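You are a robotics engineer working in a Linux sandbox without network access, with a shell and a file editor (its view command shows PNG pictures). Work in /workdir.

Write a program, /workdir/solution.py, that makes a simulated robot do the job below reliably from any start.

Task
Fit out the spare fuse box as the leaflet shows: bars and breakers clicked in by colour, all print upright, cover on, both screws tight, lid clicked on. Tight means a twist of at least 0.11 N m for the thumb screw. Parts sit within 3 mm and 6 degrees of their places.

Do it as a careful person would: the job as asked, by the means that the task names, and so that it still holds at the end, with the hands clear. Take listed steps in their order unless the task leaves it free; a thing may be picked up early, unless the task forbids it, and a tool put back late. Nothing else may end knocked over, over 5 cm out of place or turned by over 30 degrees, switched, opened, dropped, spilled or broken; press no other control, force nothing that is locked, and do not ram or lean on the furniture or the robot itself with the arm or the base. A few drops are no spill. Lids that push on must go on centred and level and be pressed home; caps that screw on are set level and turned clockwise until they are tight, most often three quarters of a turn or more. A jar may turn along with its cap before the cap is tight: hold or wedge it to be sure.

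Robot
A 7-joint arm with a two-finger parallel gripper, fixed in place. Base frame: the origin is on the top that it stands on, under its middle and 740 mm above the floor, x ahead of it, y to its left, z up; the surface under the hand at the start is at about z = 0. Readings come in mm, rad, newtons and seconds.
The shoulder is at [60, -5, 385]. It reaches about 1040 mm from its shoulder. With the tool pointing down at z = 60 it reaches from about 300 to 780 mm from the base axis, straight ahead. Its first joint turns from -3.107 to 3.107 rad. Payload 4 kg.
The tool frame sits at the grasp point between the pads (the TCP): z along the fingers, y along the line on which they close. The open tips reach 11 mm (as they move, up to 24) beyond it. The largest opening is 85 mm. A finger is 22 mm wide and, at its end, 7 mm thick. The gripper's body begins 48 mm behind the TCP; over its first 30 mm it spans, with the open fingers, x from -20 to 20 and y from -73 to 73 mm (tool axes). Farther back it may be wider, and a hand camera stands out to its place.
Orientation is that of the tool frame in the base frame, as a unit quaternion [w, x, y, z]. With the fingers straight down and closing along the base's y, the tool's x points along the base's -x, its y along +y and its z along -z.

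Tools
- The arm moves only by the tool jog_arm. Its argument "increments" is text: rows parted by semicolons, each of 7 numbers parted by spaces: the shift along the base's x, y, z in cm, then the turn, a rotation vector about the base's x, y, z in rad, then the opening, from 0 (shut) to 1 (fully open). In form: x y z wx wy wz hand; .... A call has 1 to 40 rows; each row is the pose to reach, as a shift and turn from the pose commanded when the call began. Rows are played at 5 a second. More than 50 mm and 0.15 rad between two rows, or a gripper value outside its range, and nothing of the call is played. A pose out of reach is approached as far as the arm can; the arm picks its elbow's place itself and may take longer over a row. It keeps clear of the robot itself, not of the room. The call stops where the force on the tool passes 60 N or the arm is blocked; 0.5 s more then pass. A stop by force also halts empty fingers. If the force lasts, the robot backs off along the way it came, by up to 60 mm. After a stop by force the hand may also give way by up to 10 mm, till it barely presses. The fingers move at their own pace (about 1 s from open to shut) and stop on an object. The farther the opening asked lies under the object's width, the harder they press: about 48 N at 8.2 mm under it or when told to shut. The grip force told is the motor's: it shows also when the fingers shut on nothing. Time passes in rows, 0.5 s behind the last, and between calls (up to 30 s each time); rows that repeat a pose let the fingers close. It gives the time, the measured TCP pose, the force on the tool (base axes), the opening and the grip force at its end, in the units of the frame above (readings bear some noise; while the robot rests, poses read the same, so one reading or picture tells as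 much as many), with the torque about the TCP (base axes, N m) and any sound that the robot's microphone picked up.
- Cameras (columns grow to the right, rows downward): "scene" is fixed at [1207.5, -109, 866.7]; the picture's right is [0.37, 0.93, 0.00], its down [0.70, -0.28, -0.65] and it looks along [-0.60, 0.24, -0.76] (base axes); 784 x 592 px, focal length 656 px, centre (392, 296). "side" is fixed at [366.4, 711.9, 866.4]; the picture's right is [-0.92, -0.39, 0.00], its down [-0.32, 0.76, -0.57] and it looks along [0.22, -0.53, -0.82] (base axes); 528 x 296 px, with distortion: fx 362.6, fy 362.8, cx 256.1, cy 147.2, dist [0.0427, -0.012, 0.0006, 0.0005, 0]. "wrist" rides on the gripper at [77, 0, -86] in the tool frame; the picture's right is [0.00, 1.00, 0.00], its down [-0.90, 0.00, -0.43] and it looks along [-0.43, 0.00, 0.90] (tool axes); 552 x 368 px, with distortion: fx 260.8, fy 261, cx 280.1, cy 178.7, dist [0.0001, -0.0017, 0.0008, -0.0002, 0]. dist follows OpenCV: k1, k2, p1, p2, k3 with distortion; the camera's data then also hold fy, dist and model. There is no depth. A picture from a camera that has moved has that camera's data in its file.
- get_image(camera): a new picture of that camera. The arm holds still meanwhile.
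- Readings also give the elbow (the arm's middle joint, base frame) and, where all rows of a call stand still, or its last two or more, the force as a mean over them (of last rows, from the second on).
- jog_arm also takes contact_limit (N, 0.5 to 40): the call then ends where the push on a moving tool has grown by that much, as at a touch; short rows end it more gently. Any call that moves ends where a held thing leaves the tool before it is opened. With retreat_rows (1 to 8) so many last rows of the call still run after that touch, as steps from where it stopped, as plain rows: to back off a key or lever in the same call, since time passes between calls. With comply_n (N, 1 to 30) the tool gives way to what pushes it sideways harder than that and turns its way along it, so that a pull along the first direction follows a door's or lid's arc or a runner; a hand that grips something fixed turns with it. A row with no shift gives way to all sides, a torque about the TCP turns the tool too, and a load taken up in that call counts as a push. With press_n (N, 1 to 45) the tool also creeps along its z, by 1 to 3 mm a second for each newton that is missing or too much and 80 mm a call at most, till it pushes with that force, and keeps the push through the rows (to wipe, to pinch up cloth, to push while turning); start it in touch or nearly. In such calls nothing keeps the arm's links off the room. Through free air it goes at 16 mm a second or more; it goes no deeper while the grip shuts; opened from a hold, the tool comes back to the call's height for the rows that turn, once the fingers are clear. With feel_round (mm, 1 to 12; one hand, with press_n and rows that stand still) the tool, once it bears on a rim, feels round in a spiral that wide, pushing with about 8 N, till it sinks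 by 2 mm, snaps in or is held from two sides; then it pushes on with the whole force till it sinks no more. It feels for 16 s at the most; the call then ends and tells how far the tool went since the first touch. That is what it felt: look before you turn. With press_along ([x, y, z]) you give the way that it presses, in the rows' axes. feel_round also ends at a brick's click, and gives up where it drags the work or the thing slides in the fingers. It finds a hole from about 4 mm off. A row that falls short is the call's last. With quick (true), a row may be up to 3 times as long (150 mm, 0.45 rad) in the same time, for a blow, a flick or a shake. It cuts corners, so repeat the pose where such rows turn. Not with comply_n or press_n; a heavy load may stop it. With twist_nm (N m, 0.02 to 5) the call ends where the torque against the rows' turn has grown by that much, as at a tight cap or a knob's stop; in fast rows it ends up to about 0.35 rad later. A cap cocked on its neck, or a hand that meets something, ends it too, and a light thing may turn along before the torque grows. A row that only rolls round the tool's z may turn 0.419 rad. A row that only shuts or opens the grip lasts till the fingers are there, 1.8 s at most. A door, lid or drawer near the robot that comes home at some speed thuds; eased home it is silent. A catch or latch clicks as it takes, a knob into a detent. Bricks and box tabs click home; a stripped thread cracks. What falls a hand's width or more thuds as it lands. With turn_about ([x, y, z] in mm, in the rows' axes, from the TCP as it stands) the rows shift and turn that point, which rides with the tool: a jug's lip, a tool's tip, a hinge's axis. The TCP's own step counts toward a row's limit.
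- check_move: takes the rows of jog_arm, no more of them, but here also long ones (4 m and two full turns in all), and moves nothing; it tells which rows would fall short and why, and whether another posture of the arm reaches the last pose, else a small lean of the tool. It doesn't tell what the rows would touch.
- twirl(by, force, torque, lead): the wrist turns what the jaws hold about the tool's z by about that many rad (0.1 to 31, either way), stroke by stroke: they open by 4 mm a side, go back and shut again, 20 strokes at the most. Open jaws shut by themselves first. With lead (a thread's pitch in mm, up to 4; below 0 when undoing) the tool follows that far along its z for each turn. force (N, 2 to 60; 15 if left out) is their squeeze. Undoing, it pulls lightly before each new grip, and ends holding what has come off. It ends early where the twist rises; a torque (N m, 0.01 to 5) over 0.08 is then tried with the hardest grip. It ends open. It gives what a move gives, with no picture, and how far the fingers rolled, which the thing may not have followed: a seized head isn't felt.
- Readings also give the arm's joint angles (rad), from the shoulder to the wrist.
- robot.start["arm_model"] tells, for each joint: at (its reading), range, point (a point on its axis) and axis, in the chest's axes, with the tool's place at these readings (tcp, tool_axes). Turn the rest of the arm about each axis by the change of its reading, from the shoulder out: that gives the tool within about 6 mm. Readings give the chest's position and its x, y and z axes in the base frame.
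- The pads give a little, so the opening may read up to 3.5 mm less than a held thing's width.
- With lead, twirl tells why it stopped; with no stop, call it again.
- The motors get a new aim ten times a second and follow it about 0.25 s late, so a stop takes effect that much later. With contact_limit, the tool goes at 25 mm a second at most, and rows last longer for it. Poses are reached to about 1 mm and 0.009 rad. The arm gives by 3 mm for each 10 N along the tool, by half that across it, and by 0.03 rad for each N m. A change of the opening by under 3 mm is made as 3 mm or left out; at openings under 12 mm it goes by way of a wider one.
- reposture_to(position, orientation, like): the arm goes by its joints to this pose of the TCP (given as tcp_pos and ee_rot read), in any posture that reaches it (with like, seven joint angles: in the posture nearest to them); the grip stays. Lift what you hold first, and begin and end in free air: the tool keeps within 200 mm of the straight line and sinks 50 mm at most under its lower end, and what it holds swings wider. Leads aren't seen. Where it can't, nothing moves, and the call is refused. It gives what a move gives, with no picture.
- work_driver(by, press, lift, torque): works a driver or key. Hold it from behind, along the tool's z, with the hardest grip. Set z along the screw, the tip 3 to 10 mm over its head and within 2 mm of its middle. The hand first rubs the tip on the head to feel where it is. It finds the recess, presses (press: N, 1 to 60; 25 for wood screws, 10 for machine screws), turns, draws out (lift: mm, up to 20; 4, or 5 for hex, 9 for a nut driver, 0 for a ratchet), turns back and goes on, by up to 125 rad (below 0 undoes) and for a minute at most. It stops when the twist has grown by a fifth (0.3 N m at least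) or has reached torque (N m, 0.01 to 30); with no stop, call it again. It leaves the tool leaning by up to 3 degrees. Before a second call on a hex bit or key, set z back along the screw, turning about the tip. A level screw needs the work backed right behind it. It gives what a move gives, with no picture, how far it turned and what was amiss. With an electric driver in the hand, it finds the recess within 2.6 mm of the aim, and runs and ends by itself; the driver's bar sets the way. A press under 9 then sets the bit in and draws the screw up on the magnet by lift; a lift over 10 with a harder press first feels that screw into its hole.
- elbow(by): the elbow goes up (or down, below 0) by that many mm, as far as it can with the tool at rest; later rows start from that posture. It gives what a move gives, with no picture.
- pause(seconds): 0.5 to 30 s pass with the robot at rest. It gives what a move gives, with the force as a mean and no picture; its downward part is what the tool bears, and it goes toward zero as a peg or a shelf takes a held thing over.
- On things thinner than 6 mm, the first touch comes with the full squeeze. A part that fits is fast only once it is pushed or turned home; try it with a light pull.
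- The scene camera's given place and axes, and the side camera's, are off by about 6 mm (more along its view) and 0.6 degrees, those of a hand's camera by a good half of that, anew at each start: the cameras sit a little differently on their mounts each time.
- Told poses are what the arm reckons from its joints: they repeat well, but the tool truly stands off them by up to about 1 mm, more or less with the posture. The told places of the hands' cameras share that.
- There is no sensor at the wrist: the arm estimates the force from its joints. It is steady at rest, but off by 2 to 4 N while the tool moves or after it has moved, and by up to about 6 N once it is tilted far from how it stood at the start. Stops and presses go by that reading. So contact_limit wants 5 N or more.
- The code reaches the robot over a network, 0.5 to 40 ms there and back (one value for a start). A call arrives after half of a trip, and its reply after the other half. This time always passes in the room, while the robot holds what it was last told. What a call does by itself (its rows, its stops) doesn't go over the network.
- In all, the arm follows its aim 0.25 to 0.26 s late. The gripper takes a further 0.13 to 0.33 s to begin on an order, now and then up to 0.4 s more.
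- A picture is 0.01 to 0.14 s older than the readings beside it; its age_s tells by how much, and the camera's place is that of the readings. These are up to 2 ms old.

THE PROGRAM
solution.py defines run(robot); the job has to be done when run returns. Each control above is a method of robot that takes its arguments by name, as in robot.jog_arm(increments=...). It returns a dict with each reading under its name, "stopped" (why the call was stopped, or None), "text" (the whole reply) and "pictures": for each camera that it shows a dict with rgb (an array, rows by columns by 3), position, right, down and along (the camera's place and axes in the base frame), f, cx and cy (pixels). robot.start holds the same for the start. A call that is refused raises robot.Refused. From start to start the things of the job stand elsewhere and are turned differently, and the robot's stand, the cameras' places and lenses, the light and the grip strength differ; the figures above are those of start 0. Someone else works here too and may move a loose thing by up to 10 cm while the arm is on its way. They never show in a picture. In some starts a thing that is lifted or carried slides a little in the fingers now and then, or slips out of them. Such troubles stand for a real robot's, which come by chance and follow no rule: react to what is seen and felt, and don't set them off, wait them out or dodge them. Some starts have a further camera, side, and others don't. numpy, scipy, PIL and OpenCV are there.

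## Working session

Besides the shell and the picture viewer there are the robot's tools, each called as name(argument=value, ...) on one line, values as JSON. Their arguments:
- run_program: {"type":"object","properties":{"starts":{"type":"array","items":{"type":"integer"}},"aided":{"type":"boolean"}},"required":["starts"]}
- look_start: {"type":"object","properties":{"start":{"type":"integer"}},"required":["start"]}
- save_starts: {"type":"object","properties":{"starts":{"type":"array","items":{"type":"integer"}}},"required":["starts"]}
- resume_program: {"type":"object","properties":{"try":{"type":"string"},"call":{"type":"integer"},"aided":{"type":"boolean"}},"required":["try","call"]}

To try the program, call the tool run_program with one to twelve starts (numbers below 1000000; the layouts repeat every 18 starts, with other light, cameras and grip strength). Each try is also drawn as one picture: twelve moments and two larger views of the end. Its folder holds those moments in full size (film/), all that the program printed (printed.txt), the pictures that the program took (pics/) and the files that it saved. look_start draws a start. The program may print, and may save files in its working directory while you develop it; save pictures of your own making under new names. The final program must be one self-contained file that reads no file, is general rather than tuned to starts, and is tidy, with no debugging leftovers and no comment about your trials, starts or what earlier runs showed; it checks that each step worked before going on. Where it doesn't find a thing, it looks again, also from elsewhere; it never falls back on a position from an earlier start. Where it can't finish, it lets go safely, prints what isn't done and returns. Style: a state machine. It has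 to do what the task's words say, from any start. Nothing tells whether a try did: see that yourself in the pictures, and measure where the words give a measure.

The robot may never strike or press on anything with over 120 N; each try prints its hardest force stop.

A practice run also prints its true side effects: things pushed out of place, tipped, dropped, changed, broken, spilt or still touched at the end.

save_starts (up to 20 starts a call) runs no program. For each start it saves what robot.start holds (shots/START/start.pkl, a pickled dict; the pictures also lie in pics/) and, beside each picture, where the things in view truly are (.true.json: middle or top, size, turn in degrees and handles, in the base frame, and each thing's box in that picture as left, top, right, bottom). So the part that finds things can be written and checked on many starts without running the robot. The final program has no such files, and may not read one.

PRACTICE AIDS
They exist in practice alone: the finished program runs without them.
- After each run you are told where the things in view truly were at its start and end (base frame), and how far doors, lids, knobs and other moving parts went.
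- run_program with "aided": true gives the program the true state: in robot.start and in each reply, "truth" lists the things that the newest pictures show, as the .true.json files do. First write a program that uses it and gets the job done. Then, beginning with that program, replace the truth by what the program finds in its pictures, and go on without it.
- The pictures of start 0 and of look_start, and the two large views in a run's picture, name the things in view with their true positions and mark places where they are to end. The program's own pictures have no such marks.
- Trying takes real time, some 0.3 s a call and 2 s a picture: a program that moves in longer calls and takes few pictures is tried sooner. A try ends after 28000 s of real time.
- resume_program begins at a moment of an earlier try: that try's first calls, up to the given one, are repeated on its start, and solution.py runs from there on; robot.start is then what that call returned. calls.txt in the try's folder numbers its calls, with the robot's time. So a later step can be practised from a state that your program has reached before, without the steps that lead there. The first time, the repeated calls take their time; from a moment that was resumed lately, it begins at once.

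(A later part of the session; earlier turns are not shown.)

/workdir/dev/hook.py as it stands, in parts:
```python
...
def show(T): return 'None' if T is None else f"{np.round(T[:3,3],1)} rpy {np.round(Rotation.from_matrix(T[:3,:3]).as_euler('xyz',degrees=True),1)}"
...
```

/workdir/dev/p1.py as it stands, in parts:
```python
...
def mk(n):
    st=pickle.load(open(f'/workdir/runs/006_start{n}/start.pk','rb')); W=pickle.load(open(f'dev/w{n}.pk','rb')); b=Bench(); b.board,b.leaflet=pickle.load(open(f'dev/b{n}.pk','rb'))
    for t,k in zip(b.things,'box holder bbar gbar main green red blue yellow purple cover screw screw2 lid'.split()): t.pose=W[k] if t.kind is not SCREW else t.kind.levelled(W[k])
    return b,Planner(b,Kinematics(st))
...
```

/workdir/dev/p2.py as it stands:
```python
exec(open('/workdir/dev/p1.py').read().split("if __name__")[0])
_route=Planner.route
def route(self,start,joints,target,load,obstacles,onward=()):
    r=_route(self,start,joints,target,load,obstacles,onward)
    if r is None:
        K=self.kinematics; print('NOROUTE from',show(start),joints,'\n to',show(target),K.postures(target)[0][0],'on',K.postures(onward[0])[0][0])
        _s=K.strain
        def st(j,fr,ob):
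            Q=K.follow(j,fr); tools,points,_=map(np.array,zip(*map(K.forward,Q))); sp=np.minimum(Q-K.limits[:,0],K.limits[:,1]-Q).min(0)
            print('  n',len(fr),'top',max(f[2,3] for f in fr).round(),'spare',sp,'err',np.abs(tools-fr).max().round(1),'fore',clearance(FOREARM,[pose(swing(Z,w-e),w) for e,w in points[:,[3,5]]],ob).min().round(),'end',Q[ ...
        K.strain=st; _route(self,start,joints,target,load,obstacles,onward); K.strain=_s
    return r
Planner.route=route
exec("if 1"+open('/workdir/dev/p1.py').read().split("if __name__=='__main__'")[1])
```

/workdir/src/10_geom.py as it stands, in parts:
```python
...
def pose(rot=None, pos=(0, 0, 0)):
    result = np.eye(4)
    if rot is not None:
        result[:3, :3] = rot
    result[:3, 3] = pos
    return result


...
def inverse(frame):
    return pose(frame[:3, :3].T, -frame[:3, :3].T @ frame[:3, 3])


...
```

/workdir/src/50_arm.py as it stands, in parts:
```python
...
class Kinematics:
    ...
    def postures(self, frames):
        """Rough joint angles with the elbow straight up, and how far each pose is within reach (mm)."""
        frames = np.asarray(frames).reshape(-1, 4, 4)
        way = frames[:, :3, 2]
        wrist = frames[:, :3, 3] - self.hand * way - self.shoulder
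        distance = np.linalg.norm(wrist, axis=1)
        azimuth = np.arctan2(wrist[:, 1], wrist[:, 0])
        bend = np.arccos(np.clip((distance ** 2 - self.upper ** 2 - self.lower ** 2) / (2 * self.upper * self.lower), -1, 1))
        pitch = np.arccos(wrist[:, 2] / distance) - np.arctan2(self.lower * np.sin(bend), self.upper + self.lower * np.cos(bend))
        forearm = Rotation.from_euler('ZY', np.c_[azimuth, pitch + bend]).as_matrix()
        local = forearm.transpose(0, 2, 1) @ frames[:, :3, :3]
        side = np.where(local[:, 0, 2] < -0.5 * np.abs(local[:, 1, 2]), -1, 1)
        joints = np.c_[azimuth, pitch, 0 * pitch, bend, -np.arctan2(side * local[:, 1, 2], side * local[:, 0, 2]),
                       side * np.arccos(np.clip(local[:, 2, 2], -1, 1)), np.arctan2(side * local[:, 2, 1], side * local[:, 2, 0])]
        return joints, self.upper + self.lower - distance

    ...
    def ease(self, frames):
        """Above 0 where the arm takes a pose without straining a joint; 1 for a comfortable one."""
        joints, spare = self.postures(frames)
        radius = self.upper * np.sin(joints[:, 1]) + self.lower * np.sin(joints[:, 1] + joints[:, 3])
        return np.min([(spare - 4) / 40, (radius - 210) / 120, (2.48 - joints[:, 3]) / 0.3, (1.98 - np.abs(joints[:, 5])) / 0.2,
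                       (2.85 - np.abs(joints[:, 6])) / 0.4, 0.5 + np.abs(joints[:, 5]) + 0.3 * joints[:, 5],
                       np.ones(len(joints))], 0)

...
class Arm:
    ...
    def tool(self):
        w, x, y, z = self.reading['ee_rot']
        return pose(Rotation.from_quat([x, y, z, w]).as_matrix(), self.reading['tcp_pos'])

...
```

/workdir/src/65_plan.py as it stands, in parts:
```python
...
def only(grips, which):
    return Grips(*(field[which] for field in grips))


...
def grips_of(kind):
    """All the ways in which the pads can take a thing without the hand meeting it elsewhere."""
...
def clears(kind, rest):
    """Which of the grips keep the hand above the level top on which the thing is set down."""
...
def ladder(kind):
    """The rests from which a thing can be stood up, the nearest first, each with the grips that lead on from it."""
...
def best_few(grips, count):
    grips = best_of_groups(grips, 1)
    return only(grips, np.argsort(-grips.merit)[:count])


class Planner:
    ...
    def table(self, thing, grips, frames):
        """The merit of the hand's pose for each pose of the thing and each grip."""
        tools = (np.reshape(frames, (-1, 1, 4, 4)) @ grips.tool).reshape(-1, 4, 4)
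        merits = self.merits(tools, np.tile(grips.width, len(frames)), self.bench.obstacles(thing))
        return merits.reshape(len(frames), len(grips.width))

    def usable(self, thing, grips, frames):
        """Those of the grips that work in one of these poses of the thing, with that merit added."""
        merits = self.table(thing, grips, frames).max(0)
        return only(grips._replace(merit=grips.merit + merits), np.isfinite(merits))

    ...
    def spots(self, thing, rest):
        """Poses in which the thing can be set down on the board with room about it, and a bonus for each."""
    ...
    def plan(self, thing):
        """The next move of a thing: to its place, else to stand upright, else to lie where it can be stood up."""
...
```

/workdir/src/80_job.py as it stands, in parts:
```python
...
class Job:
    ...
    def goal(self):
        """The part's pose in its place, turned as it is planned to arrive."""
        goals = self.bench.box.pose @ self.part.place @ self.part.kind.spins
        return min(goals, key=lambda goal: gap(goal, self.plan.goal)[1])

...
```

```bash
cd /workdir; python - <<'E'
def sub(f,a,b):
    s=open(f).read(); assert s.count(a)==1,(f,a,s.count(a)); open(f,'w').write(s.replace(a,b))
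sub('src/50_arm.py',"""        side = np.where(local[:, 0, 2] < -0.5 * np.abs(local[:, 1, 2]), -1, 1)
        joints = np.c_[azimuth, pitch, 0 * pitch, bend, -np.arctan2(side * local[:, 1, 2], side * local[:, 0, 2]),
                       side * np.arccos(np.clip(local[:, 2, 2], -1, 1)), np.arctan2(side * local[:, 2, 1], side * local[:, 2, 0])]
""","""        joints = np.c_[azimuth, pitch, 0 * pitch, bend, -np.arctan2(local[:, 1, 2], local[:, 0, 2]),
                       np.arccos(np.clip(local[:, 2, 2], -1, 1)), np.arctan2(local[:, 2, 1], local[:, 2, 0])]
""")
sub('src/50_arm.py',"""(2.48 - joints[:, 3]) / 0.3, (1.98 - np.abs(joints[:, 5])) / 0.2,
                       (2.85 - np.abs(joints[:, 6])) / 0.4, 0.5 + np.abs(joints[:, 5]) + 0.3 * joints[:, 5],
                       np.ones(len(joints))], 0)""","""(2.48 - joints[:, 3]) / 0.3,
                       (2.4 - np.abs(joints[:, 4])) / 0.7, (1.98 - joints[:, 5]) / 0.2, (joints[:, 5] - 0.15) / 0.3,
                       (2.8 - np.abs(joints[:, 6])) / 0.5, np.ones(len(joints))], 0)""")
E
export OMP_NUM_THREADS=1 OPENBLAS_NUM_THREADS=1; (timeout 560 python dev/p2.py 0 1 3 4 7 > /tmp/pa.txt 2>&1 &); timeout 560 python dev/p2.py 9 10 14 16 17; sleep 30; cat /tmp/pa.txt
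```

```text
9  |blue 10>7 52>38 0>0 |green 48>37 0>0 |main 0>0(2s) 37>52 0>0 |green |red |blue |yellow |purple |cover 52>53(3s)x21 |left 23>23(4s) 45>45(3s) |right 8>8(4s) 30>60(3s) |lid 22>23(3s)x51
10  |blue 29>60 0>0 q3=1.2 |green 16>23 38>52 53>37 q3=1.4 0>0 |main 45>45 0>0 |green |red |blue |yellow |purple |cover 30>30x10 |left 45>45(3s) |right 15>15(4s) 30>60(3s) |lid 0>0x-0
14  |blue 43>15 0>0 |green 33>60 0>0 |main 30>60 0>0 |green |red |blue |yellow |purple |cover 15>15x11 |left NONE |right 45>45(3s) |lid 0>0x-0
16  |blue 0>0 |green 27>60 0>0 |main 21>60 0>0 |green |red |blue |yellow |purple |cover 15>15x11 |left 23>23(5s) 30>60(4s) |right 15>15(4s) 30>60(5s) |lid 7>8x20
17  |blue 3>0 53>37 0>0 |green 15>8 52>37 q3=1.2 flip 0>0 |main 1>0 |green |red |blue |yellow |purple |cover 30>30x10 |left 15>15(4s) 45>45(3s) flip |right 23>22(4s) 30>60(3s) |lid 7>8x20
0  |blue 3>0(3s) 52>37 0>0 |green 4>0(3s) 52>38 0>0 |main 0>0(2s) 60>30 0>0 |green |red |blue |yellow |purple |cover 15>15x11 |left 30>60(3s) |right 15>15(4s) |lid 0>0(5s)x-0
1  |blue 41>52 0>0 |green 7>0 52>37 0>0 |main 10>0 37>52 0>0 |green |red |blue |yellow |purple |cover 30>30x10 |left 38>52(3s) |right 7>8(5s) 30>60(4s) |lid 7>7x2
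NOROUTE from [722.61  15.47 121.03] rpy [ 179.89   -7.48 -135.29] [ 0.06  1.22 -0.    0.68  0.09  1.34 -2.45] 
 to [677.04 -29.58 112.22] rpy [-179.82  -52.52   44.55] [-0.43  1.06  0.    1.69 -1.61  0.84  2.64] on [-0.35  1.25  0.    1.56 -1.73  0.82  2.72]
  n 27 top 121.0 spare [2.01 0.54 1.87 0.73 1.95 0.78 0.73] err 0.0 fore -13.0 end [-0.94  1.66 -1.11  1.53  1.11  0.23  0.61]
  n 32 top 160.0 spare [2.   0.56 1.84 0.61 2.02 0.63 0.61] err 0.0 fore -8.0 end [-0.93  1.64 -1.08  1.53  1.04  0.21  0.67]
  n 65 top 119.0 spare [2.03 0.59 1.91 0.66 2.22 0.71 0.68] err 0.0 fore 3.0 end [-0.91  1.61 -1.03  1.53  0.84  0.17  0.83]
  n 70 top 165.0 spare [2.02 0.6  1.89 0.61 2.26 0.63 0.61] err 0.0 fore 5.0 end [-0.91  1.6  -1.02  1.53  0.79  0.16  0.87]
  n 27 top 121.0 spare [ 2.35  0.87  2.58  0.73  1.61  0.78 -0.64] err 0.0 fore 30.0 end [-0.64  1.33 -0.48  1.55 -1.44  0.43 -3.55]
  n 32 top 160.0 spare [ 2.41  0.9   2.69  0.61  1.53  0.63 -0.74] err 0.0 fore 30.0 end [-0.58  1.3  -0.37  1.55 -1.53  0.52 -3.53]
  n 74 top 121.0 spare [ 1.96  0.26  1.49  0.67  1.43  0.73 -3.63] err 0.0 fore -93.0 end [-1.    1.94 -1.5   1.53  1.62  0.6   6.68]
  n 79 top 160.0 spare [ 1.96  0.22  1.39  0.61  1.4   0.63 -3.63] err 0.0 fore -104.0 end [-1.    1.98 -1.55  1.53  1.66  0.66  6.68]
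NOROUTE from [ 858.53 -239.53  135.06] rpy [179.99  22.53 136.44] [-0.26  1.45 -0.47  0.21  0.7   1.18  2.49] 
 to [ 570.62 -204.14  181.33] rpy [179.81  22.36 -47.3 ] [-0.46  1.07  0.    0.9  -0.13  1.54 -0.34] on [-0.31  1.33  0.    0.58 -0.19  1.58 -0.48]
  n 31 top 220.0 spare [ 2.29  0.74  2.01 -0.08  2.32  0.3  -2.46] err 3.2 fore 30.0 end [-0.5   1.46 -0.99  0.55  0.73  1.66  5.51]
  n 31 top 220.0 spare [ 2.29  0.74  2.01 -0.08  2.32  0.3  -2.46] err 3.2 fore 30.0 end [-0.5   1.46 -0.99  0.55  0.73  1.66  5.51]
  n 53 top 280.0 spare [ 2.81  0.47  2.06 -0.96  2.01 -0.44  0.28] err 25.7 fore 30.0 end [-0.09  1.73 -0.99 -0.6   0.9   2.12 -0.27]
  n 53 top 280.0 spare [ 2.81  0.47  2.06 -0.96  2.01 -0.44  0.28] err 25.7 fore 30.0 end [-0.09  1.73 -0.99 -0.6   0.9   2.12 -0.27]
  n 34 top 260.0 spare [ 2.79  0.47  2.06 -0.96  2.01 -0.43  0.42] err 14.6 fore 30.0 end [-0.09  1.73 -0.99 -0.6   0.9   2.12 -0.27]
  n 34 top 260.0 spare [ 2.79  0.47  2.06 -0.96  2.01 -0.43  0.42] err 14.6 fore 30.0 end [-0.09  1.73 -0.99 -0.6   0.9   2.12 -0.27]
  n 83 top 280.0 spare [ 2.24  0.65  1.57 -0.48  1.93  0.05 -8.66] err 25.7 fore 30.0 end [-0.53  1.55 -1.4   0.55  1.12  1.76 11.71]
  n 83 top 280.0 spare [ 2.24  0.65  1.57 -0.48  1.93  0.05 -8.66] err 25.7 fore 30.0 end [-0.53  1.55 -1.4   0.55  1.12  1.76 11.71]
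3  |blue 11>7 53>38 NOROUTE 0>0 |green 28>52 0>0 |main 0>0 53>37 0>0 |green |red |blue |yellow |purple |cover 23>22x72 NOROUTE r5s |left 8>7(4s) 30>60(4s) |right 30>60(3s) 15>15(4s) |lid 8>8x1
4  |blue 17>7 0>0 0>0 0>0 |green 27>60 0>0 |main 37>52 q3=-1.5 0>0 |green |red |blue |yellow |purple |cover 22>23x-27 |left 38>38(4s) 30>60(4s) |right 15>15(4s) |lid 0>0x-0
7  |blue 31>60 0>0 |green 13>7 60>30 0>0 |main 9>0 60>30 0>0 |green |red |blue |yellow |purple |cover 15>15x11 |left 23>22(4s) |right 30>30(4s) 30>60(3s) |lid 0>0x-0
```

```bash
cd /workdir; cat > dev/a7.py <<'E'
exec(open('/workdir/dev/p1.py').read().split("if __name__")[0])
b,P=mk(4); p=b.bars[0]; print(p.pose[2,:3],[r[2,:3] for r in p.kind.rests],{k:len(v.merit) for k,v in ladder(p.kind).items()})
for i in range(3):
    pl=P.plan(p); print(pl.width,pl.goal[2,:3],show(inverse(b.board)@pl.goal)); p.pose=pl.goal
g=grips_of(p.kind)
for r in range(3): print(r,[(w,(clears(p.kind,r)&(g.width==w)).sum()) for w in np.unique(g.width)])
print([(w,(clears(p.kind,2)&clears(p.kind,1)&(g.width==w)).sum()) for w in np.unique(g.width)])
b,P=mk(14); p=b.screws[0]; print(show(inverse(b.holder.pose)@p.pose), p.pose[:3,3], show(inverse(b.holder.pose)@b.screws[1].pose),show(inverse(b.board)@p.pose))
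E
python dev/a7.py
```

```text
[-0.17  0.35 -0.92] [array([0., 0., 1.]), array([0., 1., 0.]), array([ 0.,  0., -1.])] {1: 2, 2: 32}
56.0 [ 0.  0. -1.] [-175.   50.   33.] rpy [180.    0.  157.5]
56.0 [ 0.  0. -1.] [-175.   50.   33.] rpy [180.    0.  157.5]
56.0 [ 0.  0. -1.] [-175.   50.   33.] rpy [180.    0.  157.5]
0 [(np.float64(12.0), np.int64(656)), (np.float64(23.0), np.int64(0)), (np.float64(56.0), np.int64(1032))]
1 [(np.float64(12.0), np.int64(0)), (np.float64(23.0), np.int64(450)), (np.float64(56.0), np.int64(552))]
2 [(np.float64(12.0), np.int64(1780)), (np.float64(23.0), np.int64(0)), (np.float64(56.0), np.int64(2380))]
[(np.float64(12.0), np.int64(0)), (np.float64(23.0), np.int64(0)), (np.float64(56.0), np.int64(32))]
[-2.89 87.56  0.85] rpy [ 90.07 -17.71  24.12] [263.9   75.1   11.18] [-3.06 88.08 -1.91] rpy [90.07  5.77 25.02] [237.16 195.37  12.99] rpy [ 89.96 -17.75  24.49]
```

```bash
cd /workdir; cat > dev/a7.py <<'E'
exec(open('/workdir/dev/p1.py').read().split("if __name__")[0])
b,P=mk(4); p=b.bars[0]; pl=P.plan(p); p.pose=pl.goal
g=only(grips_of(p.kind),clears(p.kind,1)&clears(p.kind,2)); m=P.table(p,g,[p.pose])[0]
for t,mm,me in zip(g.tool,m,g.merit): print(t[:3,2],t[:3,0],t[:3,3],round(mm,2),round(me,2))
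u=P.usable(p,only(grips_of(p.kind),clears(p.kind,1)),[p.pose]); print(len(u.merit))
goals,bonus=P.spots(p,1); on=ladder(p.kind)[1]; t=P.table(p,on,goals); print(len(goals),np.isfinite(t).sum(0)); t2=P.table(p,best_few(u,30),goals); print(np.isfinite(t2).sum(0), (np.isfinite(t2).any(1)&np.isfinite(t).any(1)).sum())
print(on.tool[:,:3,2],on.tool[:,:3,3])
E
python dev/a7.py
```

```text
[ 0.   -0.5   0.87] [-0.    0.87  0.5 ] [  0.    15.19 -10.31] 0.5 0.4
[ 0.   -0.5   0.87] [-0.    0.87  0.5 ] [ 0.   16.17 -8.01] 0.5 0.45
[ 0.   -0.5   0.87] [-0.    0.87  0.5 ] [ 0.   15.42 -6.71] 0.5 0.52
[ 0.   -0.5   0.87] [-0.    0.87  0.5 ] [ 0.   18.77 -6.51] 0.5 0.33
[ 0.   -0.5   0.87] [-0.    0.87  0.5 ] [ 0.   18.02 -5.21] 0.5 0.4
[ 0.   -0.5   0.87] [-0.    0.87  0.5 ] [ 0.   17.27 -3.92] 0.48 0.47
[ 0.   -0.5   0.87] [-0.    0.87  0.5 ] [ 0.   16.52 -2.62] 0.44 0.54
[ 0.   -0.61  0.79] [-0.    0.79  0.61] [ 0.   17.42 -8.13] 0.49 0.39
[ 0.   -0.61  0.79] [-0.    0.79  0.61] [ 0.   18.09 -5.72] 0.49 0.44
[ 0.   -0.61  0.79] [-0.    0.79  0.61] [ 0.   17.18 -4.53] 0.49 0.52
[ 0.   -0.61  0.79] [-0.    0.79  0.61] [ 0.   19.56 -2.71] 0.45 0.4
[ 0.   -0.61  0.79] [-0.    0.79  0.61] [ 0.   18.65 -1.52] 0.41 0.47
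[ 0.   -0.71  0.71] [-0.    0.71  0.71] [ 0.   18.39 -4.73] -inf 0.46
[ 0.   -0.71  0.71] [-0.    0.71  0.71] [ 0.   19.8  -3.32] -inf 0.42
[ 0.   -0.71  0.71] [-0.    0.71  0.71] [ 0.   18.74 -2.26] -inf 0.51
[ 0.   -0.71  0.71] [-0.    0.71  0.71] [ 0.   17.68 -1.2 ] -inf 0.59
[ 0.   -0.71  0.71] [ 0.   -0.71 -0.71] [ 0.   19.8  -3.32] -inf 0.42
[ 0.   -0.71  0.71] [ 0.   -0.71 -0.71] [ 0.   18.74 -2.26] -inf 0.51
[ 0.   -0.71  0.71] [ 0.   -0.71 -0.71] [ 0.   17.68 -1.2 ] -inf 0.59
[ 0.   -0.71  0.71] [ 0.   -0.71 -0.71] [ 0.   18.39 -4.73] -inf 0.46
[ 0.   -0.79  0.61] [ 0.   -0.61 -0.79] [ 0.   21.32 -0.8 ] -inf 0.4
[ 0.   -0.79  0.61] [ 0.   -0.61 -0.79] [ 0.   20.13  0.12] -inf 0.49
[ 0.   -0.79  0.61] [ 0.   -0.61 -0.79] [ 0.   20.1  -2.38] -inf 0.45
[ 0.   -0.79  0.61] [ 0.   -0.61 -0.79] [ 0.   18.91 -1.47] -inf 0.55
[ 0.   -0.79  0.61] [ 0.   -0.61 -0.79] [ 0.   18.89 -3.97] -inf 0.48
[ 0.   -0.87  0.5 ] [ 0.   -0.5  -0.87] [ 0.   21.65  0.12] -inf 0.42
[ 0.   -0.87  0.5 ] [ 0.   -0.5  -0.87] [ 0.   20.35  0.87] -inf 0.53
[ 0.   -0.87  0.5 ] [ 0.   -0.5  -0.87] [ 0.   19.05  1.62] -inf 0.64
[ 0.   -0.87  0.5 ] [ 0.   -0.5  -0.87] [ 0.   20.65 -1.61] -inf 0.44
[ 0.   -0.87  0.5 ] [ 0.   -0.5  -0.87] [ 0.   19.35 -0.86] -inf 0.56
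[ 0.   -0.87  0.5 ] [ 0.   -0.5  -0.87] [ 0.   19.65 -3.34] -inf 0.46
[ 0.   -0.87  0.5 ] [ 0.   -0.5  -0.87] [ 0.   18.65 -5.08] -inf 0.44
14
138 [2 1]
[1 2] 0
[[-0.   -0.61 -0.79]
 [-0.   -0.5  -0.87]] [[ 0.   17.42 24.13]
 [ 0.   15.19 26.31]]
```

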